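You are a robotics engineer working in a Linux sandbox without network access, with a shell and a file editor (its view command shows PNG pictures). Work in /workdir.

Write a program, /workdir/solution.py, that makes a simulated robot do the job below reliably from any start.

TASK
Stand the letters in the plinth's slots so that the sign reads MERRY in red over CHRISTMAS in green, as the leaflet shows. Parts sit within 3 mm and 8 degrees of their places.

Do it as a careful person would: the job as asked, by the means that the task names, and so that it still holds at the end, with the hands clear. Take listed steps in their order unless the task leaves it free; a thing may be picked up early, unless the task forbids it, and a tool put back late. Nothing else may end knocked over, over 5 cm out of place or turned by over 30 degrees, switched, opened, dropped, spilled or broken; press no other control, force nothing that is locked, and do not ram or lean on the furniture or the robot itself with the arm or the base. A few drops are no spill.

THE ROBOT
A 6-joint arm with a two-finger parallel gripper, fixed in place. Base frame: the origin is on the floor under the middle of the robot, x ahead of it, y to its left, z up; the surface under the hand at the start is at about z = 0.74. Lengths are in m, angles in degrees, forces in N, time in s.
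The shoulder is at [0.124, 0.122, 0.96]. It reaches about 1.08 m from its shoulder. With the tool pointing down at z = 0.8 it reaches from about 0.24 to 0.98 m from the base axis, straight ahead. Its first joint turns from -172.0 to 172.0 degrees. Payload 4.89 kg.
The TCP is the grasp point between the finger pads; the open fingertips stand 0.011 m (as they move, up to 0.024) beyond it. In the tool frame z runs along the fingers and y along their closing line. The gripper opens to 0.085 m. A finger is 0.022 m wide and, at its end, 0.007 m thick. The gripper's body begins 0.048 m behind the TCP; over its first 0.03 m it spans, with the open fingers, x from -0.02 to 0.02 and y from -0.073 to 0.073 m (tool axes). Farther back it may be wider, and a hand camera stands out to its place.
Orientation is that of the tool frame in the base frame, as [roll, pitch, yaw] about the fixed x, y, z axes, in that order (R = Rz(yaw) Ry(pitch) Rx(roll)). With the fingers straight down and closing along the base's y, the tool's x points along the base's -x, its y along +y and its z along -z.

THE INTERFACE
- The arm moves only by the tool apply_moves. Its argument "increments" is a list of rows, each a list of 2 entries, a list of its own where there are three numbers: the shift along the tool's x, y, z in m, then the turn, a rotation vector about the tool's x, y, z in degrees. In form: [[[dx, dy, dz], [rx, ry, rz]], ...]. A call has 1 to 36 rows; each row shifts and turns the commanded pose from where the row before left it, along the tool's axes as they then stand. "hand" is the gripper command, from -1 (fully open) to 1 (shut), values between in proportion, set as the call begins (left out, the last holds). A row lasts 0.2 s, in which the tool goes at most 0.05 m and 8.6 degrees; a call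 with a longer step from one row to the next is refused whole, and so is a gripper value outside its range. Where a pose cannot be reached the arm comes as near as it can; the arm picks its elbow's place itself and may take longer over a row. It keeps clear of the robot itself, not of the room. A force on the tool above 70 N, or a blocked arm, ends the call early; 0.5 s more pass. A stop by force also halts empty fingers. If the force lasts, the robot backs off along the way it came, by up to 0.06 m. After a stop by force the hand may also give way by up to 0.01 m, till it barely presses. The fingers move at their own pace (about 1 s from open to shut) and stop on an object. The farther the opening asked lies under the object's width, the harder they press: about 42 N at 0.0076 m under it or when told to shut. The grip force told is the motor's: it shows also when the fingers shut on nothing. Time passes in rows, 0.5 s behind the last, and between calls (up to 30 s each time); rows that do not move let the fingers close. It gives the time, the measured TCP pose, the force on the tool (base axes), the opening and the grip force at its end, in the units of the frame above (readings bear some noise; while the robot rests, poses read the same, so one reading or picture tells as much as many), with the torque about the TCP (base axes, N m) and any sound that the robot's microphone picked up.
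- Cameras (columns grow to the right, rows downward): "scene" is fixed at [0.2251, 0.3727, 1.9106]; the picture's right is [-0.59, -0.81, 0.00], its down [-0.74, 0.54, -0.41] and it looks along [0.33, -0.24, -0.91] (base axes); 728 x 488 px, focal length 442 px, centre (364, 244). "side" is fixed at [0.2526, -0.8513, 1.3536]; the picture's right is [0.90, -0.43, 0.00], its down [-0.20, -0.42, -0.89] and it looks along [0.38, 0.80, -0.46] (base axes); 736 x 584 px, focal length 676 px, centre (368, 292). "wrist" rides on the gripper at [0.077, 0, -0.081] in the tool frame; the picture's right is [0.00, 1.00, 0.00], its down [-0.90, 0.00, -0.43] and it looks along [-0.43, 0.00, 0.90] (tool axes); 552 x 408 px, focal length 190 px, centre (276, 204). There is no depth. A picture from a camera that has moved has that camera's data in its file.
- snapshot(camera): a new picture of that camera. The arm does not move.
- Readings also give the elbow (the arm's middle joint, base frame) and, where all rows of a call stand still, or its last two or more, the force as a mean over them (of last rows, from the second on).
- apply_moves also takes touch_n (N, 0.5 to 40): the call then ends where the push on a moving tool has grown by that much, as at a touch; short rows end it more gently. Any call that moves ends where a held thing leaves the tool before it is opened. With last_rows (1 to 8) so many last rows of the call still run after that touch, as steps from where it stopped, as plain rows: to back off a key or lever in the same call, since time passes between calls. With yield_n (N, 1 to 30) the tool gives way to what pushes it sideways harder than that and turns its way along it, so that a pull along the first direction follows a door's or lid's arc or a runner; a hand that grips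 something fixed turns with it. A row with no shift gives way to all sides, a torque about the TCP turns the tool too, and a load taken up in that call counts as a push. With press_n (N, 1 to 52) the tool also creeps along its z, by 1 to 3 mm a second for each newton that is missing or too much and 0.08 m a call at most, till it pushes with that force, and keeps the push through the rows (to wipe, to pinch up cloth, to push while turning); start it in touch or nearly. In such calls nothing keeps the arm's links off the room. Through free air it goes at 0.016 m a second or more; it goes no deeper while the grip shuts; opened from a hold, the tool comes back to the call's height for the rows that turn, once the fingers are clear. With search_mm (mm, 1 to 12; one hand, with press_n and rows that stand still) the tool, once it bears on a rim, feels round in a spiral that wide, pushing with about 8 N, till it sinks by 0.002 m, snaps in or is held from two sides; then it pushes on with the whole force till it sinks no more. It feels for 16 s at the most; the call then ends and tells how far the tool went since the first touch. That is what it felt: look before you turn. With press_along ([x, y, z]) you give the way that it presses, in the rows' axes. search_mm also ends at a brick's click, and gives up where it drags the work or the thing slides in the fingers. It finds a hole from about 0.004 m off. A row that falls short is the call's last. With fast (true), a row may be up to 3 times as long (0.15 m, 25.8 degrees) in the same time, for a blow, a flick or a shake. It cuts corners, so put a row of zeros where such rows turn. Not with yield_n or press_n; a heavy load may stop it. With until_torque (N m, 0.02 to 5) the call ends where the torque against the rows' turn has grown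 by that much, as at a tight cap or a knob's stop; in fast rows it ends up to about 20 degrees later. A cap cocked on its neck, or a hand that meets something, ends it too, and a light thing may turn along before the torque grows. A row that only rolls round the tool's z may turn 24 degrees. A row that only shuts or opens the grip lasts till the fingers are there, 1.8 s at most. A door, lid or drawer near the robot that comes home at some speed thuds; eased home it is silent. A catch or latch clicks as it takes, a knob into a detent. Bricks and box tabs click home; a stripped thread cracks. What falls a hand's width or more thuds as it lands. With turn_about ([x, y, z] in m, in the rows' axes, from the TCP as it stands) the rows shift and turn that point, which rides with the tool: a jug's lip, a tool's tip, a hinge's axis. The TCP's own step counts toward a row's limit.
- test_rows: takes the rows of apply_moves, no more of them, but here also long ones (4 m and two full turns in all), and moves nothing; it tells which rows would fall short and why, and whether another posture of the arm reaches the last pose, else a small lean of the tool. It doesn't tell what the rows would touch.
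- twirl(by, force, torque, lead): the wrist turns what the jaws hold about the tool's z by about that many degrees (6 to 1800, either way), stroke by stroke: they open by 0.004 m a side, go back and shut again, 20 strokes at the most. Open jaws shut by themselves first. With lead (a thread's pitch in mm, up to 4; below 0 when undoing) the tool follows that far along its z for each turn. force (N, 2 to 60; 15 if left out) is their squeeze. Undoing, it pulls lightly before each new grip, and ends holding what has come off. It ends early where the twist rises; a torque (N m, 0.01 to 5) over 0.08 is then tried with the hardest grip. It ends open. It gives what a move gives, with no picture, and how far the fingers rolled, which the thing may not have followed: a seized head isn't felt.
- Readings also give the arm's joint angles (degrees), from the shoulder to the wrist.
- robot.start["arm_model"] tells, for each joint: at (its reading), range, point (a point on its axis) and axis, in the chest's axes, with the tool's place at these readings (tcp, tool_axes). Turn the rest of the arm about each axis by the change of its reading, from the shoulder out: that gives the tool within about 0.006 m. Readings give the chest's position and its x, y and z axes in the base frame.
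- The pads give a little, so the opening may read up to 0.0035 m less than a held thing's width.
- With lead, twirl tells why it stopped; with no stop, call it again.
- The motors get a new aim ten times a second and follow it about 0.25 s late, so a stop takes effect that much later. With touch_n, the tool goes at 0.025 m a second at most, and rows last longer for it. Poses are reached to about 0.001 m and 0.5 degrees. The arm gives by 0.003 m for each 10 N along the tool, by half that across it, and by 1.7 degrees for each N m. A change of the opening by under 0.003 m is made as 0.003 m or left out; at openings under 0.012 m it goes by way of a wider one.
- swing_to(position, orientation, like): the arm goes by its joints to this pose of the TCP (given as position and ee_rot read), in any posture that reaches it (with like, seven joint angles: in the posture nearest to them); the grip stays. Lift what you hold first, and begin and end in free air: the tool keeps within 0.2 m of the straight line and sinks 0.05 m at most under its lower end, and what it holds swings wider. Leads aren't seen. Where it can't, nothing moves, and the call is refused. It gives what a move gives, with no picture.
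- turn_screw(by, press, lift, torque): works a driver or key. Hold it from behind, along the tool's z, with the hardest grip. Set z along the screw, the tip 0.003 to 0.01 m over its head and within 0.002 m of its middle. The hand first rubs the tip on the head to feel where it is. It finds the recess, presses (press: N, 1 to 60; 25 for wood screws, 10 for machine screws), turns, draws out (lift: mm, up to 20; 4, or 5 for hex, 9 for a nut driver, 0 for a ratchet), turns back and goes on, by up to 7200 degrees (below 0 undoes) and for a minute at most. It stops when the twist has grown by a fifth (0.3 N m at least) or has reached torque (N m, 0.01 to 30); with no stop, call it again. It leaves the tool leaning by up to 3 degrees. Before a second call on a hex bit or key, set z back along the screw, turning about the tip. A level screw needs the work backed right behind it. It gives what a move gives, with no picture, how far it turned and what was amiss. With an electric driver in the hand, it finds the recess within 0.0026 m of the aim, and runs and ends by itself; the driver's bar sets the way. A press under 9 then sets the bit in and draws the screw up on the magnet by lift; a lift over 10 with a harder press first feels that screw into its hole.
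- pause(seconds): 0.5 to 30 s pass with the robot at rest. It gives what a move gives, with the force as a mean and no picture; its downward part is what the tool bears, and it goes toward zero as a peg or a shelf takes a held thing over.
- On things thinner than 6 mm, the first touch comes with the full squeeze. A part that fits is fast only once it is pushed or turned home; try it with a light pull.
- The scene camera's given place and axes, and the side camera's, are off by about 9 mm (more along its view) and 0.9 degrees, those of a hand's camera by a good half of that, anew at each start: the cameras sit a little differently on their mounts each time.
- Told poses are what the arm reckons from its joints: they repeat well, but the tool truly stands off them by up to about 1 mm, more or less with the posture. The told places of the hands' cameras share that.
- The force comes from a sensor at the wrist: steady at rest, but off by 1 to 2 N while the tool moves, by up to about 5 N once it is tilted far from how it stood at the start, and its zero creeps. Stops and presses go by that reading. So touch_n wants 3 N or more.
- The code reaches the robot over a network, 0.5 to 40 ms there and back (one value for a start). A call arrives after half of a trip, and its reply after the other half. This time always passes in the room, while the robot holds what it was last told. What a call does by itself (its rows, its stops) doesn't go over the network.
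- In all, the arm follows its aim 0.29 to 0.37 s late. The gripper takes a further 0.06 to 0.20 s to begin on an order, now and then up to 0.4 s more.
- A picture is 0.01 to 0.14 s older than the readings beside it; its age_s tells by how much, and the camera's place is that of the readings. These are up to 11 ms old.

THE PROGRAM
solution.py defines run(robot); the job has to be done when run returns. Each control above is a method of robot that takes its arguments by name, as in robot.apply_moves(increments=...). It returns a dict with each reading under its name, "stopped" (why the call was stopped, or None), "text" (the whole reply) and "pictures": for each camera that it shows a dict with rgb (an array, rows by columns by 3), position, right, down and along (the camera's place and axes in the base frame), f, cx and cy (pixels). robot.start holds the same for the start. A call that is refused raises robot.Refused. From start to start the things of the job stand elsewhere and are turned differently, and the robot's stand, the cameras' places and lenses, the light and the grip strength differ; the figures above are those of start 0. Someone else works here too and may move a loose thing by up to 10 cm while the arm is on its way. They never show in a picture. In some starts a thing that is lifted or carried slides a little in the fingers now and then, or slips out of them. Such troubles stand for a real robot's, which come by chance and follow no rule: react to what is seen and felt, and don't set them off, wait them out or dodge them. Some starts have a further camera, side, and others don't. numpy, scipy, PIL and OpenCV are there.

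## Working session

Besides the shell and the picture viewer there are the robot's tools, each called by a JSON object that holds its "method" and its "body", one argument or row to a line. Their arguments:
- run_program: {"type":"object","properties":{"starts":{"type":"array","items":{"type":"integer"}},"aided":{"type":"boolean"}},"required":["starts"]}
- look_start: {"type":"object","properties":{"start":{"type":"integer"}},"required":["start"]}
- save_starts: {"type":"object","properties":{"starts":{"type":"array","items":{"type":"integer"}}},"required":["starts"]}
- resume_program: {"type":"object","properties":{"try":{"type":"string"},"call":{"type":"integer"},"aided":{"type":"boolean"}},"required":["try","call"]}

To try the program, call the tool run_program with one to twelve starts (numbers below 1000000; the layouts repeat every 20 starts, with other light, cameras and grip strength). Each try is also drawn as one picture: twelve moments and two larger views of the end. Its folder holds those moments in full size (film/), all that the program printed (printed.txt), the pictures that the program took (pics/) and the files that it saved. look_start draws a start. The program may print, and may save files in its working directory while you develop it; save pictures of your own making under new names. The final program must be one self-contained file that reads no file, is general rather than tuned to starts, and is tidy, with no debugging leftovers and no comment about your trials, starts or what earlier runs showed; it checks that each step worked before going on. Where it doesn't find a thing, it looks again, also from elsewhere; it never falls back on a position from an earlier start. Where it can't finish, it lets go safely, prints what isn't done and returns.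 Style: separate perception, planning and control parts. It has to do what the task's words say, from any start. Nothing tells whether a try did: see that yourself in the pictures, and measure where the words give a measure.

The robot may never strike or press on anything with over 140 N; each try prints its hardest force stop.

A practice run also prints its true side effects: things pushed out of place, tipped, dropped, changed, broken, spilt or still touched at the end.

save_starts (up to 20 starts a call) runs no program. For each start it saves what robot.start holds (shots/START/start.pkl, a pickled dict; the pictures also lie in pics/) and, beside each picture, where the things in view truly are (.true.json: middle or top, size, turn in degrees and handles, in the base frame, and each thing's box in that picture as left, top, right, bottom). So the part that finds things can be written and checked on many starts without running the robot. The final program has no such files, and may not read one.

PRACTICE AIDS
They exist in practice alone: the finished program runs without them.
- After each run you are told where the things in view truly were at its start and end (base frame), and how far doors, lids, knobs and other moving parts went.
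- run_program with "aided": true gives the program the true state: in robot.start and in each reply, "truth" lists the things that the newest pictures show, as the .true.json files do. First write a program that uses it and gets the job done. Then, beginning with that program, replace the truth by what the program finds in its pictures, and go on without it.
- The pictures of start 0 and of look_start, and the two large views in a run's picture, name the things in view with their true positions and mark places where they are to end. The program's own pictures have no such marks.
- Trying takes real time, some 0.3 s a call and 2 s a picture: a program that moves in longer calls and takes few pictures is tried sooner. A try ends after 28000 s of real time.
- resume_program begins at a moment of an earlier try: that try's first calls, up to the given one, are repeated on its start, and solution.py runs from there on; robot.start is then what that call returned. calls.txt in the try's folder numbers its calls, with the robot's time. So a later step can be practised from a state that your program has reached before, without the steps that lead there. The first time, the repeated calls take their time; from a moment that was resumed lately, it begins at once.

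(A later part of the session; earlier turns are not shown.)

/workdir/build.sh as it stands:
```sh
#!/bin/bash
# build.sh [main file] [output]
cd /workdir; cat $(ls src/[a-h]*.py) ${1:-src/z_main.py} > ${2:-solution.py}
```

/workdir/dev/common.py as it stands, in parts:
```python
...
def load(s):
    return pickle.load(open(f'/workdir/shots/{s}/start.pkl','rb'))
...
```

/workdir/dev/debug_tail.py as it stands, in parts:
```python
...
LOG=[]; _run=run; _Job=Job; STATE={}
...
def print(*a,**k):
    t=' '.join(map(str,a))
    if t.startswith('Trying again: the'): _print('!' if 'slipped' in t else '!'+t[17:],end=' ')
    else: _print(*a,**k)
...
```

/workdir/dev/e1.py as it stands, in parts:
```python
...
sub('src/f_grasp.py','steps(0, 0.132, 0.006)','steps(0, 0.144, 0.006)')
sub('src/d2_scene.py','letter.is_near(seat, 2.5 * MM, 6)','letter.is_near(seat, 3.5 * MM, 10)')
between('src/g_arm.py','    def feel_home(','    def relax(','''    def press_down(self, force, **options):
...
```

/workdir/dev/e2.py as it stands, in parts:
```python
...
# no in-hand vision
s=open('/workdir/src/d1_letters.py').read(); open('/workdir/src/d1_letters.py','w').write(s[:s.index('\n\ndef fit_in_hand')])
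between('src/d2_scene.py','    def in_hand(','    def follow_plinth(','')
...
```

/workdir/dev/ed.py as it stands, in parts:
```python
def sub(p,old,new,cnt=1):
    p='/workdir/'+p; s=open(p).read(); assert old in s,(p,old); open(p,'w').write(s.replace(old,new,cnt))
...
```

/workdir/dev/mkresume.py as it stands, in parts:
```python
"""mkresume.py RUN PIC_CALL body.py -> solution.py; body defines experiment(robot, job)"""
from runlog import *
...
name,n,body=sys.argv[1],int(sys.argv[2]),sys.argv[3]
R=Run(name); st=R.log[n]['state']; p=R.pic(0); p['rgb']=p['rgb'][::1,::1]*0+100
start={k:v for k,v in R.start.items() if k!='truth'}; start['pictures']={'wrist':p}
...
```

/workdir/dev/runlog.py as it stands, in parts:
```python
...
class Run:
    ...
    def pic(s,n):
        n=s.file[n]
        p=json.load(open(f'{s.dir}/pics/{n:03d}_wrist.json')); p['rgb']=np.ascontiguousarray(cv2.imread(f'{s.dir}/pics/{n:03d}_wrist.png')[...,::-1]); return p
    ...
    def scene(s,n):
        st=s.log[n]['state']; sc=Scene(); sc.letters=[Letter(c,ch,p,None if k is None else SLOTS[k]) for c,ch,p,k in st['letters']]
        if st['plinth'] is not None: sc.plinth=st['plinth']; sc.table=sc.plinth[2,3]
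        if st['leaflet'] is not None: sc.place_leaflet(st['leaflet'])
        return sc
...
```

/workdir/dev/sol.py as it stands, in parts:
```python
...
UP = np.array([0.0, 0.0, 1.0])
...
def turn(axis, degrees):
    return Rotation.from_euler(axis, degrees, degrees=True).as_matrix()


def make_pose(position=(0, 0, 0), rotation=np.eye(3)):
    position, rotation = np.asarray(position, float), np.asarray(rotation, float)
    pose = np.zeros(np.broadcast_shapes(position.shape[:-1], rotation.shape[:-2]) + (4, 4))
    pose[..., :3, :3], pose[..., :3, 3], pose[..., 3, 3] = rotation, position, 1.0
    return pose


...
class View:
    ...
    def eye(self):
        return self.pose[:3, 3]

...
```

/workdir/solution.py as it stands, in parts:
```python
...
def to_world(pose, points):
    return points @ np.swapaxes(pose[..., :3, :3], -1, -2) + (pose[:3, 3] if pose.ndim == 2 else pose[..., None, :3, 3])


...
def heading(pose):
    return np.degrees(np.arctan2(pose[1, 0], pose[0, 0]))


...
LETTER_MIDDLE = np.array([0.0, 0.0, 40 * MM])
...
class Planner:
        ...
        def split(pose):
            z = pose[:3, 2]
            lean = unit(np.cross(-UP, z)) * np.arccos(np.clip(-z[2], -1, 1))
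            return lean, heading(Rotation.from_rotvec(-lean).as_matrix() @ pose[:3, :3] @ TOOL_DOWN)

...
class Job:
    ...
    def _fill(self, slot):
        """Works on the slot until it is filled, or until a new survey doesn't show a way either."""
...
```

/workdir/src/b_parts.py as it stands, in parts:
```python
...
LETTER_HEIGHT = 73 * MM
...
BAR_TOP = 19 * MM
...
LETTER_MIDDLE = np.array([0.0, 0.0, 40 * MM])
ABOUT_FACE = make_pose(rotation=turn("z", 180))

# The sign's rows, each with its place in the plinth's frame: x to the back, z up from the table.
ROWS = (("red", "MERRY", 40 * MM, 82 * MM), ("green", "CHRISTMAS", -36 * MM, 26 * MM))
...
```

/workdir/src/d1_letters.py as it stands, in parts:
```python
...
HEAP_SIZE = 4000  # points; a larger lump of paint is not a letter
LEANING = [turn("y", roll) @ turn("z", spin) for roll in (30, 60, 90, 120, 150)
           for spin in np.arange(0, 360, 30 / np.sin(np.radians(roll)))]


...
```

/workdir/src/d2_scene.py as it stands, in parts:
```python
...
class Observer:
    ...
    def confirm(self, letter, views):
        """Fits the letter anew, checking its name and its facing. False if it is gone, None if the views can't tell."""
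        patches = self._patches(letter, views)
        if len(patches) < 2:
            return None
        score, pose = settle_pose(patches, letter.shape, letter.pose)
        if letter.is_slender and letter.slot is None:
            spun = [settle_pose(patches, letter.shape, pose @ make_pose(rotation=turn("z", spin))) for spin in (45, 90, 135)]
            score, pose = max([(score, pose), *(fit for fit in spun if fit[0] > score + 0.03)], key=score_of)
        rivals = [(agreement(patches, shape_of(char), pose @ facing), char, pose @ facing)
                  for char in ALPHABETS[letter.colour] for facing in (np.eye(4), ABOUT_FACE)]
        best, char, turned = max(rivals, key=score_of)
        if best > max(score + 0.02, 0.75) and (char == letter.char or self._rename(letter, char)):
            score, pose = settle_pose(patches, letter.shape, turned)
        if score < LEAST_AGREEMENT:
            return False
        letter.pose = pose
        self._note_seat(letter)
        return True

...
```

```bash
cd /workdir; sed -n 1,441p src/f_grasp.py
```

```text
# ======================================================================================
# Planning: grasps and transfers
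# ======================================================================================

# Pairs of opposite edges by which a letter can be pinched, in mm: the x and z of the middle between them,
# their distance and their length.
BAR_PINCH = (0, 16.5, 40, 5)
END_PINCH = (0, 36.5, 73, 16)
PINCHES = {
    "E": [(0.6, 69, 30.8, 8)],
    "H": [(0, 48, 32.6, 50)],
    "I": [(0, 48, 8, 50)],
    "M": [(0, 48, 38, 50)],
    "R": [(0.2, 57, 31.5, 8)],
    "T": [(0, 42, 8, 40), (0, 69, 35, 8)],
    "Y": [(0, 31, 8, 22)],
}


@dataclass
class Grasp:
    pose: np.ndarray  # of the tool, in the letter's frame
    width: float
    by_faces: bool
    cost: float


def covered(surface, rotation, fingertip):
    """Those points of a surface that lie under the pad, as offsets across it and back from its tip."""
    under = ((surface - fingertip) @ rotation)[:, ::2] * [1, -1]
    across, back = under.T
    return under[(np.abs(across) < Hand.PAD_HALF - 0.5 * MM) & (back > 0.5 * MM) & (back < Hand.PAD_LENGTH)]


def tool_pose(rotation, fingertip, width):
    return make_pose(fingertip - hand_at(width).tip * rotation[:, 2], rotation)


def face_grasps(shape):
    for lean in range(-135, 136, 15):
        rotation = turn("y", lean) @ TOOL_DOWN
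        for tip in grid(steps(-0.018, 0.018, 0.006), [0], steps(0.017, 0.059, 0.007)):
            under = covered(shape.face, rotation, tip)
            if len(under) >= 16:
                spread = np.linalg.norm(under - under.mean(0), axis=1).mean()
                off_middle = np.linalg.norm(under.mean(0) - [0, 0.018])
                cost = 120 * max(0.011 - spread, 0) + max(1 - len(under) / 60, 0) + 30 * off_middle
                yield Grasp(tool_pose(rotation, tip, THICKNESS), THICKNESS, True, cost + 12 * abs(tip[2] - 0.038))


def spans_top(shape, tool, width):
    """Whether a pad that closes on the letter's top bears on both sides of its middle."""
    top = on_layers(shape.face[shape.face[:, 2] > LETTER_HEIGHT - 7 * MM, ::2], (-4 * MM, 0.0, 4 * MM))
    tip = to_world(tool, hand_at(width).tip * UP)
    return all(len(covered(top[side * top[:, 0] > MM], tool[:3, :3], tip)) for side in (-1, 1))


def edge_grasps(char):
    for pinch in [BAR_PINCH, *PINCHES.get(char, []), END_PINCH]:
        x, z, width, length = np.array(pinch) * MM
        frame = make_pose((x, 0, z), turn("y", 90 * (pinch is END_PINCH)))
        edge = grid([0], steps(-5.5 * MM, 5.5 * MM, MM), steps((MM - length) / 2, (length - MM) / 2, MM))
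        stations = steps(-length / 2 + 0.012, length / 2 - 0.012, 0.013) if length > 0.03 else [0.0]
        for lean in range(-180, 180, 15):
            rotation = turn("x", lean) @ turn("z", 90) @ TOOL_DOWN
            # The fingertip's leading corner goes just short of the far face, or else well beyond the edge.
            across, ahead = rotation[:, 0], rotation[:, 2]
            through = np.sign(ahead[1] + 1e-9)
            corner = Hand.PAD_HALF * across * np.sign(across[1] * through) * (abs(across[1]) > 0.01)
            tips = [np.array([0, 3.8 * MM * through, along]) - corner for along in np.arange(-12, 13, 3) * MM]
            tips += [0.012 * ahead, 0.006 * ahead]
            for station, options in itertools.product(stations, (tips[:-2], tips[-2:-1], tips[-1:])):
                tip = max(options, key=lambda t: len(covered(edge, rotation, t + station * UP))) + station * UP
                area = len(covered(edge, rotation, tip))
                tool = frame @ tool_pose(rotation, tip, width)
                if area >= 22 and (pinch is not END_PINCH or spans_top(shape_of(char), tool, width)):
                    cost = 1 + (pinch is END_PINCH) + 0.8 * max(1 - area / 100, 0) + 0.3 * (width < 0.01)
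                    yield Grasp(tool, width, False, cost)


@lru_cache(None)
def grasps_of(char):
    """The ways to grip the letter in which only the pads touch it, each with the camera on either side."""
    shape, grasps = shape_of(char), []
    for grasp in [*face_grasps(shape), *edge_grasps(char)]:
        hand = hand_at(grasp.width + 2 * MM)
        for pose in (grasp.pose, grasp.pose @ ABOUT_FACE):
            gaps = shape.distance(to_world(pose, hand.centres)) - hand.radii
            if (gaps > np.where(hand.is_pad, 0, 1.5 * MM)).all():
                grasps.append(replace(grasp, pose=pose))
    return grasps


@dataclass
class Access:
    """How the open hand gets to a grasp, or away from it."""
    tool: np.ndarray
    outside: np.ndarray
    opening: float
    cost: float

    def moved_to(self, tool):
        return replace(self, tool=tool, outside=tool @ inverse(self.tool) @ self.outside)


@dataclass
class Transfer:
    letter: Letter
    grasp: Grasp
    take: Access
    pull: np.ndarray  # the shift that frees the gripped letter before it is lifted
    leave: Access
    slot: Slot = None

    @property
    def goal(self):
        """The pose in which the letter is to be left."""
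        return self.leave.tool @ inverse(self.grasp.pose)


@dataclass
class Slide:
    """The shut fingertips move a letter over the table: pressed on its face, or pushing it from behind."""
    letter: Letter
    touch: Access
    shift: np.ndarray
    pressed: bool


LIFT = 0.03
NEAREST_X = 0.34  # to the robot at which a letter is left
NO_PULL = np.zeros(3)
PULLS = [turn("yz", (-climb, way)) @ [length, 0, 0]
         for length, climb, way in grid((0.015, 0.03), (50, 10), range(0, 360, 30))]
# The shifts along each slide. Its first stretch is left out, as the letter may touch something where it lies.
SLIDES = [np.r_[0, steps(0.015, length, 0.008)][:, None] * turn("z", way)[:, 0]
          for length, way in grid((0.02, 0.04, 0.08, 0.14, 0.2, 0.28), range(0, 360, 5))]


def lifting(pose, pull):
    """The poses along a pull and the lift after it."""
    share = steps(0, 1, 0.2)[:, None]
    return shifted(pose, np.vstack([share * pull, pull + share * LIFT * UP]))


class TransferPlanner:
    """Chooses how to grip a letter and where to put it, so that the hand keeps a margin from the given things."""

    def __init__(self, planner, things, margin):
        self.planner, self.scene, self.kinematics = planner, planner.scene, planner.kinematics
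        self.things, self.margin = things, margin
        self.letters = [thing for thing in things if isinstance(thing, Letter)]

    def _clearance(self, tools, opening):
        return self.planner.clearance(tools, opening, things=self.things)

    def _strain(self, tools):
        """A cost for tool poses that lean or are near the joints' limits; infinite if they can't be held."""
        slack = np.minimum(self.kinematics.slack(tools), self.kinematics.slack(shifted(tools, LIFT * UP)))
        lean = np.degrees(np.arccos(np.clip(-tools[:, 2, 2], -1, 1)))
        return np.where((slack > 2) & (lean < 76), (lean / 45) ** 2 + lean / 45 + np.maximum(1 - slack / 15, 0), np.inf)

    def _setbacks(self, tools):
        """A cost for tool poses like those in which the hand has failed before."""
        return sum(3 * np.exp(-(distance_between(tools, failed) / 0.015) ** 2 - (angle_between(tools, failed) / 25) ** 2)
                   for failed in self.scene.failed_grasps)

    def access(self, letter, tool, width):
        """The best way for the hand into or out of a grasp on a letter at rest, or None."""
        underside = max(to_world(letter.pose, letter.shape.skin)[:, 2].min(), self.scene.table)
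        gripping = self._clearance(tool, width)
        if gripping < self.margin or hand_at(width).lowest(tool) < underside + 1.2 * MM:
            return None
        best = None
        for spare, extra in ((0.018, 0.0), (0.011, 0.2), (0.028, 0.3), (0.007, 0.5)):
            opening = min(width + spare, Hand.MAX_OPENING)
            for back in (unit(UP - tool[:3, 2]), -tool[:3, 2], UP):
                if best is not None and best.cost < extra + 0.2:
                    return best
                way = shifted(tool, steps(0, 0.144, 0.006)[:, None] * back)
                own = self.planner.clearance(way, opening, things=[letter])
                out = (own > 0.01) & (hand_at(opening).lowest(way) > self.scene.table + 0.085)
                out &= self.planner.clearance(way, 0.0, things=[letter]) > 0.008
                way = way[:out.argmax() + 1 if out.any() else None]
                if own.min() > min(0.3 * spare, 4 * MM) and self.kinematics.reaches(way, 2.0).all():
                    gap = min(self._clearance(way, opening).min(), gripping)
                    cost = extra + 3 * max(1 - gap / 0.012, 0) ** 2
                    if gap >= self.margin and (best is None or cost < best.cost):
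                        best = Access(tool, way[-1], opening, cost)
        return best

    def _snags(self, way, shape, things):
        """Whether a letter that goes this way gets deeper into the things than it is at first."""
        gaps = gaps_to(things, to_world(way, shape.skin), 0.0, 0.01)
        depth = np.maximum(min(max(gaps[0].min(), 0) - MM, self.margin) - gaps, 0).sum(1)
        return depth.max() > depth[0] + 0.5 * MM

    def _pulls(self, pose, shape):
        """The pulls after which a letter at this pose can be lifted; one that stands can only go straight up."""
        if not self._snags(lifting(pose, NO_PULL), shape, self.letters):
            return [NO_PULL]
        things = self.letters + self.scene.blockers
        free = [pull for pull in PULLS if pose[2, 2] < 0.99 and not self._snags(lifting(pose, pull), shape, things)]
        free.sort(key=lambda pull: -gaps_to(things, to_world(lifting(pose, pull), shape.skin), 0.0, 4 * MM).sum())
        return free[:5]

    def _hand_passes(self, pose, pull, grasp):
        tools = lifting(pose, pull) @ grasp.pose
        return self.kinematics.reaches(tools, 2.0).all() and self._clearance(tools, grasp.width).min() >= self.margin

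    def leave(self, letter, grasp, goal):
        """The way out of the grasp once the letter has been lowered to the goal, or None."""
        if self._snags(lifting(goal, NO_PULL), letter.shape, self.letters) or not self._hand_passes(goal, NO_PULL, grasp):
            return None
        return self.access(replace(letter, pose=goal), goal @ grasp.pose, grasp.width)

    def _best(self, letter, gripped, goals, grasps, slot=None):
        """The cheapest transfer to one of the goals (pose, cost) of a letter that has this pose once gripped."""
        poses, widths = np.array([grasp.pose for grasp in grasps]), np.array([grasp.width for grasp in grasps])
        costs = np.array([grasp.cost for grasp in grasps]) + self._strain(gripped @ poses) + self._setbacks(gripped @ poses)
        for width in np.unique(widths):
            same = np.flatnonzero((widths == width) & np.isfinite(costs))
            costs[same[self._clearance(gripped @ poses[same], width) < self.margin]] = np.inf
        usable, pulls = np.flatnonzero(np.isfinite(costs)), self._pulls(gripped, letter.shape)
        if not (len(usable) and pulls and goals):
            return None
        # The camera sees most when it is on the side where the row is still empty.
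        totals = np.array([costs[usable] + self._strain(goal @ poses[usable]) + cost
                           + 0.4 * (slot is not None) * ((goal @ poses[usable])[:, 1, 0] > 0) for goal, cost in goals])
        takes, best, least, tries = {}, None, np.inf, 0
        for j, i in zip(*np.unravel_index(np.argsort(totals, axis=None), totals.shape)):
            grasp, goal = grasps[usable[i]], goals[j][0]
            if totals[j, i] >= least - 0.15 or tries > 400:
                break
            if i not in takes:
                pull = next((pull for pull in pulls if self._hand_passes(gripped, pull, grasp)), None)
                takes[i] = pull is not None and self.access(letter, gripped @ grasp.pose, grasp.width), pull
            take, pull = takes[i]
            if take and totals[j, i] + take.cost < least - 0.15:
                tries += 1
                leave = self.leave(letter, grasp, goal)
                if leave and totals[j, i] + take.cost + 0.5 * leave.cost < least:
                    best = Transfer(letter, grasp, take, pull, leave, slot)
                    least = totals[j, i] + take.cost + 0.5 * leave.cost
        return best

    def into_slot(self, letter, slot):
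        seat = slot.seat(self.scene.plinth)
        if gaps_to(self.letters, to_world(seat, letter.shape.skin), 0.0, 0.01).min() < 2 * MM:
            return None
        goals = [(pose, 0.0) for pose in slot.seats(self.scene.plinth)]
        grasps = [grasp for grasp in grasps_of(letter.char) if grasp.by_faces and grasp.cost < 1.6]
        return self._best(letter, letter.pose, goals, grasps, slot)

    def free_spots(self, count=3):
        """Places on the bare table, within easy reach, that have most room around them."""
        spots = grid(steps(NEAREST_X, 0.62, 0.02), steps(-0.45, 0.7, 0.02), [self.scene.table])
        spots = spots[self.scene.clutter.room(spots) > 0.06]
        room = gaps_to(self.things, spots + 0.02 * UP, 0.0, 0.12)
        reach = np.linalg.norm((spots - self.kinematics.base)[:, :2], axis=1)
        aside = np.abs(spots[:, 1] - self.scene.plinth[1, 3])
        worth = room - 0.3 * np.maximum(np.abs(reach - 0.47) - 0.08, 0) - 0.04 * aside
        chosen = []
        while len(chosen) < count and (room > 0.06).any():
            chosen.append(spots[np.where(room > 0.06, worth, -1).argmax()])
            room = room * (np.linalg.norm(spots - chosen[-1], axis=1) > 0.1)
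        return chosen

    def table_goals(self, letter, rests):
        """Poses on free spots, with costs that favour those in which the hand can next lean toward the letter's top."""
        goals = []
        for (k, spot), rest, yaw in itertools.product(enumerate(self.free_spots()), rests, range(0, 360, 30)):
            rotation = turn("z", yaw) @ rest
            place = spot - rotation @ LETTER_MIDDLE * [1, 1, 0] - (letter.shape.skin @ rotation[2]).min() * UP
            goal = make_pose(place, rotation)
            leaning = twist_pose(np.r_[spot + 0.04 * UP, np.cross(UP, rotation[:, 2]) * np.pi / 4])
            slack = self.kinematics.slack(leaning @ make_pose(rotation=turn("z", [[0], [180]]) @ TOOL_DOWN)).max()
            cost = 0.3 * k + 4 * max(1 - slack / 25, 0) + 1 - rotation[2, 2]
            goals.append((goal, cost + 0.1 * angle_between(letter.pose, goal) / 90))
        return goals

    def stand_up(self, letter):
        return self._best(letter, letter.pose, self.table_goals(letter, letter.shape.rests[:1]), grasps_of(letter.char))

    def lay_down(self, letter):
        rests = [rest for rest in letter.shape.rests[1:] if rest[2, 2] > -0.5]
        return self._best(letter, letter.pose, self.table_goals(letter, rests), grasps_of(letter.char))

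    def coax_out(self, letter):
        """A transfer in which the pads meet the faces askew, and turn the loose letter as they close."""
        if letter.staged or abs(letter.pose[2, 1]) > 0.3 or letter.corners[:, 2].min() > self.scene.table + 3 * MM:
            return None
        grasps = [grasp for grasp in grasps_of(letter.char) if grasp.by_faces]
        rests = [rest for rest in letter.shape.rests if rest[2, 2] > -0.5 and abs(rest[2, 1]) < 0.7]
        goals = self.table_goals(letter, rests)
        pivot, along = letter.middle + 0.01 * UP, unit(np.cross(letter.pose[:3, 1], UP))
        skews = sorted(grid((-24, -12, 0, 12, 24), (-14, -7, 0, 7, 14)), key=lambda a: np.hypot(a[0], 2 * a[1]))
        for twist, tilt in skews[1:]:
            skew = twist_pose(np.r_[0, 0, 0, np.radians(twist * UP + tilt * along)])
            transfer = self._best(letter, make_pose(pivot) @ skew @ make_pose(-pivot) @ letter.pose, goals, grasps)
            if transfer:
                return transfer
        return None

    def _fingertips_at(self, tips, costs, yaws):
        """The best poses in which the shut fingertips reach down to one of these points."""
        turns = grid((0, -20, 20, -40, 40), yaws)
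        rotations = turn("xz", turns) @ TOOL_DOWN
        raised = Hand.PAD_THICKNESS * np.abs(np.sin(np.radians(turns[:, :1]))) * UP - hand_at(0.0).tip * rotations[..., 2]
        tools = make_pose(tips[:, None] + raised, rotations).reshape(-1, 4, 4)
        costs = np.repeat(costs, len(turns)) + self._strain(tools) + self._setbacks(tools)
        costs[self._clearance(tools, 0.0) < self.margin] = np.inf
        return tools[np.argsort(costs)[:min(np.isfinite(costs).sum(), 60)]]

    def _on_top(self, letter):
        """Poses of the fingertips on the upper face of a letter that lies flat, best where it is broad."""
        face = to_world(letter.pose, letter.shape.face + [0, np.copysign(THICKNESS / 2, letter.pose[2, 1]), 0])
        backing = (np.linalg.norm(face[::5, None] - face, axis=-1) < 9 * MM).sum(1)
        return self._fingertips_at(face[::5], 2 * (1 - backing / backing.max()), range(0, 360, 30))

    def _behind(self, letter, shift):
        """Poses of the fingertips from which they push the letter along the shift, best in line with its middle."""
        skin, ahead, aside = to_world(letter.pose, letter.shape.skin), unit(shift), np.array([0, -6, 6, -12, 12]) * MM
        rear = letter.middle + (((skin - letter.middle) @ ahead).min() - 0.016) * ahead
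        rear[2] = max(skin[:, 2].min(), self.scene.table) + 4 * MM
        yaws = np.degrees(np.arctan2(ahead[1], ahead[0])) + np.arange(0, 360, 90)
        return self._fingertips_at(rear + aside[:, None] * np.cross(UP, ahead), 100 * np.abs(aside), yaws)

    def _room(self, letter, shift):
        """How much room the letter, and a hand over it, would have after this shift."""
        gaps = gaps_to(self.things, to_world(letter.pose, letter.shape.skin) + shift, 0.0, 0.03)
        return gaps.mean() + gaps.min() + gaps_to(self.things, letter.middle + shift + 0.05 * UP, 0.0, 0.09)

    def slide_out(self, letter):
        """A slide that gives a letter that lies or leans more room, or None."""
        if letter.tilt < 30:
            return None
        flat, least = abs(letter.pose[2, 1]) > 0.95, self._room(letter, NO_PULL) + 5 * MM
        worth = [self._room(letter, way[-1]) - 0.08 * np.linalg.norm(way[-1]) for way in SLIDES]
        ways = [SLIDES[k] for k in np.argsort(worth)[::-1] if worth[k] > least]
        ways = [way for way in ways if letter.middle[0] + way[-1, 0] > NEAREST_X
                and not self._snags(shifted(letter.pose, way), letter.shape, self.things)]
        on_top = self._on_top(letter) if flat and ways else None
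        for way in ways[:12] if flat else ways:
            for tool in on_top if flat else self._behind(letter, way[-1]):
                along = shifted(tool, way)
                tools = np.concatenate([lifting(tool, NO_PULL), along, lifting(along[-1], NO_PULL)])
                if self.kinematics.reaches(tools, 2.0).all() and self._clearance(tools, 0.0).min() >= self.margin:
                    return Slide(letter, Access(tool, shifted(tool, 2 * LIFT * UP), 0.0, 0.0), way[-1], flat)
        return None

    def set_down(self, letter, grasp):
        """Where on a free spot the held letter can be left, and the way out from there; or None."""
        goals = self.table_goals(letter, letter.shape.rests)
        costs = self._strain(np.reshape([goal for goal, _ in goals], (-1, 4, 4)) @ grasp.pose) + [cost for _, cost in goals]
        order = np.argsort(costs)[:np.isfinite(costs).sum()]
        return next(filter(None, (self.leave(letter, grasp, goals[k][0]) for k in order)), None)


class Strategy:
    """Decides which letter to move next, and where to."""

    MARGINS = (3 * MM, 0.5 * MM)

    def __init__(self, planner):
        self.planner, self.scene = planner, planner.scene

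    def without(self, letters, margin=MARGINS[0]):
        """A planner for the scene as it would be without these letters or other things."""
        things = [thing for thing in self.scene.things if all(thing is not letter for letter in letters)]
        return TransferPlanner(self.planner, things, margin)

    def candidates(self, slot):
        """The loose letters that belong in the slot."""
        return [letter for letter in self.scene.letters
                if letter.slot is None and (letter.colour, letter.char) == (slot.colour, slot.char)]

    def choose(self, slot):
        """Of the letters that belong in the slot, the one that is easiest to put there."""
        def trouble(letter):
            transfer = self.without([letter]).into_slot(letter, slot)
            return transfer.take.cost if transfer else 4

        letters = self.candidates(slot)
        return min(letters, key=trouble) if len(letters) > 1 else next(iter(letters), None)

    def _step(self, letter, slot, absent, margin):
        """The transfer that brings the letter nearest to its slot, or just out of the way if there is no slot."""
        planner = self.without([letter, *absent], margin)
        direct = slot and planner.into_slot(letter, slot)
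        if direct or (letter.staged and letter.tilt < 5):
            return direct or None
        return planner.stand_up(letter) or (None if letter.staged and 60 < letter.tilt < 125 else planner.lay_down(letter))

    def _make_way(self, letter, slot, margin, spared, seated_too):
        """A move of one of the fewest neighbours that have to go before the letter can be moved, or None."""
        places = [letter.middle] + ([slot.seat(self.scene.plinth)[:3, 3]] if slot else [])
        apart = {other: np.linalg.norm(other.middle - places, axis=1).min() for other in self.scene.others(letter)
                 if (seated_too or not other.slot) and (other.colour, other.char) not in SPARES and other not in spared}
        near = sorted((other for other in apart if apart[other] < 0.17), key=lambda other: (bool(other.slot), apart[other]))
        if len(spared) > 1 or not near or not self._step(letter, slot, near, margin):
            return None
        for other in near[::-1]:
            fewer = [kept for kept in near if kept is not other]
            near = fewer if fewer and self._step(letter, slot, fewer, margin) else near
        return next(filter(None, (self.next_move(other, None, (*spared, letter)) for other in near)), None)

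    def _options(self, letter, slot, spared):
        for margin in self.MARGINS:
            yield self._step(letter, slot, [], margin)
            yield self._make_way(letter, slot, margin, spared, False)
            yield self.without([letter], margin).coax_out(letter)
        for margin in self.MARGINS:
            yield self.without([letter], margin).slide_out(letter)
        yield self._make_way(letter, slot, self.MARGINS[-1], spared, True)
        yield self._step(letter, slot, [], -3 * MM)
        yield self.without([letter], -3 * MM).coax_out(letter)
        yield self._step(letter, slot, [self.scene.clutter], 0.0)

    def next_move(self, letter, slot, spared=()):
        """The safest move of the letter or, if others are in the way, of one of them; None if there is no way."""
        return next(filter(None, self._options(letter, slot, spared)), None)

    def would_be_shut_in(self):
        """The loose letters that are much harder to take once the letters before them stand in the plinth."""
        placed, gone, found = [], [], []
        for slot in self.scene.empty_slots:
            letter = next((letter for letter in self.candidates(slot) if letter not in gone), None)
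            if letter is None:
                continue
            gone.append(letter)
            if not letter.staged and gaps_to(placed, letter.middle, 0.0, 0.2) < 0.17:
                free = self.without(gone)
                crowded = TransferPlanner(self.planner, free.things + placed, free.margin)
                now, later = (planner.stand_up(letter) or planner.lay_down(letter) for planner in (free, crowded))
                if now and (later is None or later.take.cost + later.grasp.cost > now.take.cost + now.grasp.cost + 1.2):
                    found.append(letter)
            placed.append(replace(letter, pose=slot.seat(self.scene.plinth)))
        return found
```

```bash
cd /workdir/dev; cat > e.py <<'EOF'
from ed import *
sub('src/b_parts.py','''ABOUT_FACE = make_pose(rotation=turn("z", 180))
''','''ABOUT_FACE = make_pose(rotation=turn("z", 180))
END_FOR_END = make_pose((BAR_TOP + LETTER_HEIGHT) * UP, turn("y", 180))  # about the middle of the paint
''')
sub('src/d1_letters.py','''LEANING = [turn("y", roll) @ turn("z", spin) for roll in (30, 60, 90, 120, 150)
           for spin in np.arange(0, 360, 30 / np.sin(np.radians(roll)))]
''','''FACINGS = (np.eye(4), ABOUT_FACE, END_FOR_END, END_FOR_END @ ABOUT_FACE)
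LEANING = [turn("y", roll) @ turn("z", spin) for roll in (30, 60, 90, 120, 150)
           for spin in np.arange(0, 360, 30 / np.sin(np.radians(roll)))] + [turn("y", 180)]
''')
sub('src/d2_scene.py','''for facing in (np.eye(4), ABOUT_FACE)]''','''for facing in FACINGS]''')
EOF
python e.py; cd ..; ./build.sh src/z_main.py dev/sol.py; sed -n 80,120p dev/debug_tail.py; cat dev/common.py | head -30
```

```text
        STATE['pm']=1; d=turn('z',RNG.uniform(0,360))@[RNG.uniform(0.01,0.1),0,0]; d[0]=np.clip(d[0],-0.03,0.015); s.scene.place_plinth(shifted(s.scene.plinth,d)); print('PLINTH',(d[:2]/MM).round(),end=' ')
    r=_adv(s,letter,slot)
    if not r: print('NOWAY',letter,end='; ')
    return r
Job._advance=_adv2
_bs=Job.build_sign
def _bs2(s):
    try: _bs(s)
    except Exception: traceback.print_exc(file=sys.stdout,limit=-3); raise
Job.build_sign=_bs2
def run(robot):
    global RNG; RNG=np.random.default_rng(int(robot.start['pictures']['wrist']['rgb'].sum()))
    p=Proxy(robot)
    try: _run(p)
    except Exception: traceback.print_exc(file=sys.stdout)
    finally:
        j=STATE['job']
        pickle.dump(dict(log=LOG,start={k:v for k,v in robot.start.items() if k!='pictures'}),open('log.pkl','wb'))
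        print('calls',p.n,'cpu',round(time.process_time()),'t',j.arm.reply.get('time_s'))
import pickle, json, numpy as np, cv2, glob
def load(s):
    return pickle.load(open(f'/workdir/shots/{s}/start.pkl','rb'))
def truth(s):
    out={}
    for f in glob.glob(f'/workdir/shots/{s}/pics/*.true.json'):
        for t in json.load(open(f))['things']:
            out[(t['name'],tuple(t['centre']))]=t
    return list(out.values())
def save(name,rgb,k=1):
    im=rgb if k==1 else cv2.resize(rgb,None,fx=k,fy=k,interpolation=cv2.INTER_CUBIC)
    cv2.imwrite('/workdir/viz/'+name+'.png',im[...,::-1] if im.ndim==3 else im)
def ray(p,u,v):
    return np.array(p['along'])+(u-p['cx'])/p['f']*np.array(p['right'])+(v-p['cy'])/p['f']*np.array(p['down'])
def onplane(p,u,v,val=0.74,ax=2):
    d=ray(p,u,v); o=np.array(p['position']); return o+d*(val-o[ax])/d[ax]
def proj(p,X):
    d=np.asarray(X)-p['position']; z=d@p['along']
    return np.stack([p['cx']+p['f']*(d@p['right'])/z,p['cy']+p['f']*(d@p['down'])/z],-1)
def ortho(p,z=0.74,x=(0.15,1.25),y=(-0.7,1.2),res=0.002):
    X,Y=np.meshgrid(np.arange(x[1],x[0],-res),np.arange(y[1],y[0],-res),indexing='ij')
    uv=proj(p,np.stack([X,Y,np.full_like(X,z)],-1)).astype(np.float32)
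    return cv2.remap(p['rgb'],uv[...,0],uv[...,1],cv2.INTER_LINEAR)
np.set_printoptions(precision=4,suppress=True,linewidth=200)
```

{"method": "save_starts", "body": {
  "starts": [104]
}}

```text
shots/104: start.pkl, pics/000_scene.true.json, pics/000_wrist.true.json, pics/000_side.true.json
```

```bash
cd /workdir/dev; python - <<'EOF'
s=open('mkresume.py').read()
s=s.replace("R=Run(name); st=R.log[n]['state']; p=R.pic(0);","""class R: pass
d=pickle.load(open(f'/workdir/runs/{name}/log.pkl','rb')); R.log={e['n']:e for e in d['log']}; R.start=d['start']
st=R.log[n]['state']; p=dict(load(name.split('start')[1])['pictures']['wrist']);""")
open('mkresume2.py','w').write(s)
EOF
cat > /tmp/x.py <<'EOF'
def experiment(p,job,st):
    slot=[s for s in job.scene.empty_slots if s.colour[0]+s.char=='gI'][0]
    job.STEPS=5
    job._fill(slot); print('still empty' if slot in job.scene.empty_slots else 'filled')
    last=None
    for e in LOG:
        for c,ch,q,k in (e['state'] or {}).get('letters',[]):
            if c+ch=='greenI' and (last is None or np.abs(q-last).max()>2e-3): last=q; print(e['n'],np.round(to_world(q,LETTER_MIDDLE),3).tolist(),round(heading(q)),round(np.degrees(np.arccos(np.clip(q[2,2],-1,1)))))
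EOF
python mkresume2.py 030_start104 406 /tmp/x.py; tail -5 ../solution.py | cut -c1-200
```

```text
    job._fill(slot); print('still empty' if slot in job.scene.empty_slots else 'filled')
    last=None
    for e in LOG:
        for c,ch,q,k in (e['state'] or {}).get('letters',[]):
            if c+ch=='greenI' and (last is None or np.abs(q-last).max()>2e-3): last=q; print(e['n'],np.round(to_world(q,LETTER_MIDDLE),3).tolist(),round(heading(q)),round(np.degrees(np.arccos(np.clip(
```

{"method": "resume_program", "body": {
  "try": "030_start104",
  "call": 404,
  "aided": true
}}

```text
start 104: the program crashed; ended at 848 s after 0 calls; force stops 0; side effects: none; picture: runs/032_start104/film.png
truly, at the start (base frame, m): red letter m middle [0.809, 0.511, 0.776], turned 79.0 degrees; red letter e middle [0.807, -0.064, 0.776], turned -85.0 degrees; red letter r middle [0.474, 0.077, 0.776], turned 78.0 degrees; red letter r middle [0.5, -0.179, 0.759], turned -77.0 degrees; red letter y middle [0.848, -0.029, 0.776], turned -97.0 degrees; green letter c middle [0.399, 0.52, 0.776], turned 34.0 degrees; green letter h middle [0.537, 0.731, 0.776], turned -92.0 degrees; green letter r middle [0.71, -0.136, 0.782], turned -78.0 degrees; green letter i middle [0.729, 0.094, 0.776], turned 76.0 degrees; green letter s middle [0.854, 0.537, 0.776], turned -140.0 degrees; green letter t middle [0.512, 0.257, 0.776], turned 169.0 degrees; green letter m middle [0.522, 0.387, 0.776], turned 101.0 degrees; green letter a middle [0.861, -0.08, 0.776], turned 26.0 degrees; green letter s middle [0.382, 0.425, 0.776], turned 139.0 degrees; stepped sign plinth middle [0.634, 0.21, 0.781], turned -90.0 degrees; leaflet middle [0.886, 0.227, 0.873],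 turned -89.0 degrees
truly, at the end (base frame, m): red letter m middle [0.673, 0.302, 0.844], turned 90.0 degrees; red letter e middle [0.673, 0.256, 0.844], turned -90.0 degrees; red letter r middle [0.673, 0.21, 0.844], turned -90.0 degrees; red letter r middle [0.673, 0.164, 0.844], turned -91.0 degrees; red letter y middle [0.674, 0.118, 0.844], turned -90.0 degrees; green letter c middle [0.597, 0.394, 0.788], turned -90.0 degrees; green letter h middle [0.597, 0.348, 0.788], turned -90.0 degrees; green letter r middle [0.597, 0.302, 0.788], turned -90.0 degrees; green letter i middle [0.765, 0.084, 0.756], turned 75.0 degrees; green letter s middle [0.854, 0.537, 0.776], turned -140.0 degrees; green letter t middle [0.512, 0.257, 0.776], turned 169.0 degrees; green letter m middle [0.522, 0.387, 0.776], turned 101.0 degrees; green letter a middle [0.861, -0.08, 0.776], turned 26.0 degrees; green letter s middle [0.382, 0.425, 0.776], turned 139.0 degrees; stepped sign plinth middle [0.633, 0.21, 0.781], turned -90.0 degrees; green letter n middle [0.506, 0.484, 0.782], turned -92.0 degrees
Traceback (most recent call last):
  File "solution.py", line 2626, in run
    global RNG; RNG=np.random.default_rng(int(robot.start['pictures']['wrist']['rgb'].sum()))
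                                              ~~~~~~~~~~~~~~~~~~~~~~~^^^^^^^^^
KeyError: 'wrist'
```

{"method": "resume_program", "body": {
  "try": "030_start104",
  "call": 406,
  "aided": true
}}

```text
start 104: the program ran to its end; ended at 957 s after 44 calls; force stops 0; side effects: none; picture: runs/033_start104/film.png
truly, at the start (base frame, m): red letter m middle [0.809, 0.511, 0.776], turned 79.0 degrees; red letter e middle [0.807, -0.064, 0.776], turned -85.0 degrees; red letter r middle [0.474, 0.077, 0.776], turned 78.0 degrees; red letter r middle [0.5, -0.179, 0.759], turned -77.0 degrees; red letter y middle [0.848, -0.029, 0.776], turned -97.0 degrees; green letter c middle [0.399, 0.52, 0.776], turned 34.0 degrees; green letter h middle [0.537, 0.731, 0.776], turned -92.0 degrees; green letter r middle [0.71, -0.136, 0.782], turned -78.0 degrees; green letter i middle [0.729, 0.094, 0.776], turned 76.0 degrees; green letter s middle [0.854, 0.537, 0.776], turned -140.0 degrees; green letter t middle [0.512, 0.257, 0.776], turned 169.0 degrees; green letter m middle [0.522, 0.387, 0.776], turned 101.0 degrees; green letter a middle [0.861, -0.08, 0.776], turned 26.0 degrees; green letter s middle [0.382, 0.425, 0.776], turned 139.0 degrees; stepped sign plinth middle [0.634, 0.21, 0.781], turned -90.0 degrees; leaflet middle [0.886, 0.227, 0.873], turned -89.0 degrees
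truly, at the end (base frame, m): red letter m middle [0.673, 0.302, 0.844], turned 90.0 degrees; red letter e middle [0.673, 0.256, 0.844], turned -90.0 degrees; red letter r middle [0.673, 0.21, 0.844], turned -90.0 degrees; red letter r middle [0.673, 0.164, 0.844], turned -91.0 degrees; red letter y middle [0.674, 0.118, 0.844], turned -90.0 degrees; green letter c middle [0.597, 0.394, 0.788], turned -90.0 degrees; green letter h middle [0.597, 0.348, 0.788], turned -90.0 degrees; green letter r middle [0.597, 0.302, 0.788], turned -90.0 degrees; green letter i middle [0.597, 0.256, 0.788], turned -90.0 degrees; green letter s middle [0.854, 0.537, 0.776], turned -140.0 degrees; green letter t middle [0.512, 0.257, 0.776], turned 169.0 degrees; green letter m middle [0.522, 0.387, 0.776], turned 101.0 degrees; green letter a middle [0.861, -0.08, 0.776], turned 26.0 degrees; green letter s middle [0.382, 0.425, 0.776], turned 139.0 degrees; stepped sign plinth middle [0.633, 0.21, 0.781], turned -90.0 degrees; green letter n middle [0.506, 0.484, 0.782], turned -92.0 degrees
9 gI>t E8/11; 30 gI F0; filled
3 [0.78, 0.08, 0.762] 74 109
12 [0.769, 0.084, 0.758] 75 71
24 [0.36, 0.265, 0.78] -150 0
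33 [0.361, 0.265, 0.78] -149 0
calls 44 cpu 5 t 957.2
```

```bash
cd /workdir/dev; python mkresume2.py 030_start104 448 /tmp/x.py
```

```text
(no output)
```

{"method": "resume_program", "body": {
  "try": "030_start104",
  "call": 448,
  "aided": true
}}

```text
start 104: the program ran to its end; ended at 1110 s after 67 calls; force stops 0; side effects: none; picture: runs/034_start104/film.png
truly, at the start (base frame, m): red letter m middle [0.809, 0.511, 0.776], turned 79.0 degrees; red letter e middle [0.807, -0.064, 0.776], turned -85.0 degrees; red letter r middle [0.474, 0.077, 0.776], turned 78.0 degrees; red letter r middle [0.5, -0.179, 0.759], turned -77.0 degrees; red letter y middle [0.848, -0.029, 0.776], turned -97.0 degrees; green letter c middle [0.399, 0.52, 0.776], turned 34.0 degrees; green letter h middle [0.537, 0.731, 0.776], turned -92.0 degrees; green letter r middle [0.71, -0.136, 0.782], turned -78.0 degrees; green letter i middle [0.729, 0.094, 0.776], turned 76.0 degrees; green letter s middle [0.854, 0.537, 0.776], turned -140.0 degrees; green letter t middle [0.512, 0.257, 0.776], turned 169.0 degrees; green letter m middle [0.522, 0.387, 0.776], turned 101.0 degrees; green letter a middle [0.861, -0.08, 0.776], turned 26.0 degrees; green letter s middle [0.382, 0.425, 0.776], turned 139.0 degrees; stepped sign plinth middle [0.634, 0.21, 0.781], turned -90.0 degrees; leaflet middle [0.886, 0.227, 0.873], turned -89.0 degrees
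truly, at the end (base frame, m): red letter m middle [0.673, 0.302, 0.844], turned 90.0 degrees; red letter e middle [0.673, 0.256, 0.844], turned -90.0 degrees; red letter r middle [0.673, 0.21, 0.844], turned -90.0 degrees; red letter r middle [0.673, 0.164, 0.844], turned -91.0 degrees; red letter y middle [0.674, 0.118, 0.844], turned -90.0 degrees; green letter c middle [0.597, 0.394, 0.788], turned -90.0 degrees; green letter h middle [0.597, 0.348, 0.788], turned -90.0 degrees; green letter r middle [0.597, 0.302, 0.788], turned -90.0 degrees; green letter i middle [0.597, 0.256, 0.788], turned -89.0 degrees; green letter s middle [0.854, 0.537, 0.776], turned -140.0 degrees; green letter t middle [0.512, 0.257, 0.776], turned 169.0 degrees; green letter m middle [0.522, 0.387, 0.776], turned 101.0 degrees; green letter a middle [0.861, -0.08, 0.776], turned 26.0 degrees; green letter s middle [0.382, 0.425, 0.776], turned 139.0 degrees; stepped sign plinth middle [0.633, 0.21, 0.781], turned -90.0 degrees; green letter n middle [0.506, 0.484, 0.782], turned -92.0 degrees
9 gI>t F45; 31 gI>t F61; 53 gI F0; filled
3 [0.36, 0.264, 0.78] 30 0
12 [0.362, 0.263, 0.773] -151 180
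24 [0.36, 0.264, 0.753] 150 107
34 [0.36, 0.264, 0.753] 152 106
46 [0.36, 0.263, 0.78] -30 0
56 [0.36, 0.264, 0.78] -31 0
calls 67 cpu 8 t 1109.8
```

```bash
cd /workdir; ./build.sh; cp solution.py dev/cand_035.py; awk 'length>125' solution.py; grep -n -i -E "debug|DBG|truth|pickle|open\(|STRESS" solution.py; python3 -c "import solution" && diff dev/good_028.py solution.py
```

```text
147a148
> END_FOR_END = make_pose((BAR_TOP + LETTER_HEIGHT) * UP, turn("y", 180))  # about the middle of the paint
735a737
> FACINGS = (np.eye(4), ABOUT_FACE, END_FOR_END, END_FOR_END @ ABOUT_FACE)
737c739
<            for spin in np.arange(0, 360, 30 / np.sin(np.radians(roll)))]
---
>            for spin in np.arange(0, 360, 30 / np.sin(np.radians(roll)))] + [turn("y", 180)]
847c849
<     rays = np.array([view.eye - centre for view in views])
---
>     rays = np.reshape([view.eye - centre for view in views], (-1, 3))
1142a1145,1149
>     def hides(self, eye, points):
>         """Whether each point lies beside the things and below a holder's top, with one of them between it and the eye."""
>         share = np.minimum((eye[2] - self.table - HOLDER_HEIGHT) / np.maximum(eye[2] - points[:, 2], MM), 1)
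>         return (self.distance(eye + share[:, None] * (points - eye)) < MM) & (self.distance(points) > MM)
> 
1174a1182,1185
>     def is_screened(self, letter, eye):
>         """Whether the clutter hides so much of the letter from the eye that a fit would go astray."""
>         return self.clutter is not None and self.clutter.hides(eye, to_world(letter.pose, letter.shape.core)).mean() > 0.2
> 
1216a1228
>         views = [view for view in views if not scene.is_screened(letter, view.eye)]
1242c1254
<                   for char in ALPHABETS[letter.colour] for facing in (np.eye(4), ABOUT_FACE)]
---
>                   for char in ALPHABETS[letter.colour] for facing in FACINGS]
1559,1560c1571,1573
<                 if good.any():
<                     best = part[good.argmax()]
---
>                 best = next((k for k in part[good]
>                              if not self.scene.is_screened(letter, letter.middle + distance[k] * rays[k])), None)
>                 if best is not None:
2216,2217c2229,2232
<         """Checks a letter's name and pose from near by."""
<         views = self._visit(self.planner.close_views(self.arm.lens, letter, 4 if letter.is_slender else 2, self.arm.pose))
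---
>         """Checks a letter's name and pose from near by; from more sides if it is slender or the hand has failed there."""
>         failed = any(np.linalg.norm(tool[:3, 3] - letter.middle) < 0.05 for tool in self.scene.failed_grasps)
>         count = 4 if letter.is_slender or failed else 2
>         views = self._visit(self.planner.close_views(self.arm.lens, letter, count, self.arm.pose))
2289a2305,2307
>             if not self.observer.recheck(letter, arm.look()):
>                 self.scene.letters.remove(letter)
>                 raise Mishap(f"the {letter} is not as it was seen", letter.middle)
2293,2295d2310
<         if not self.observer.recheck(letter, arm.look()):
<             self.scene.letters.remove(letter)
<             raise Mishap(f"the {letter} is not as it was seen", letter.middle)
```

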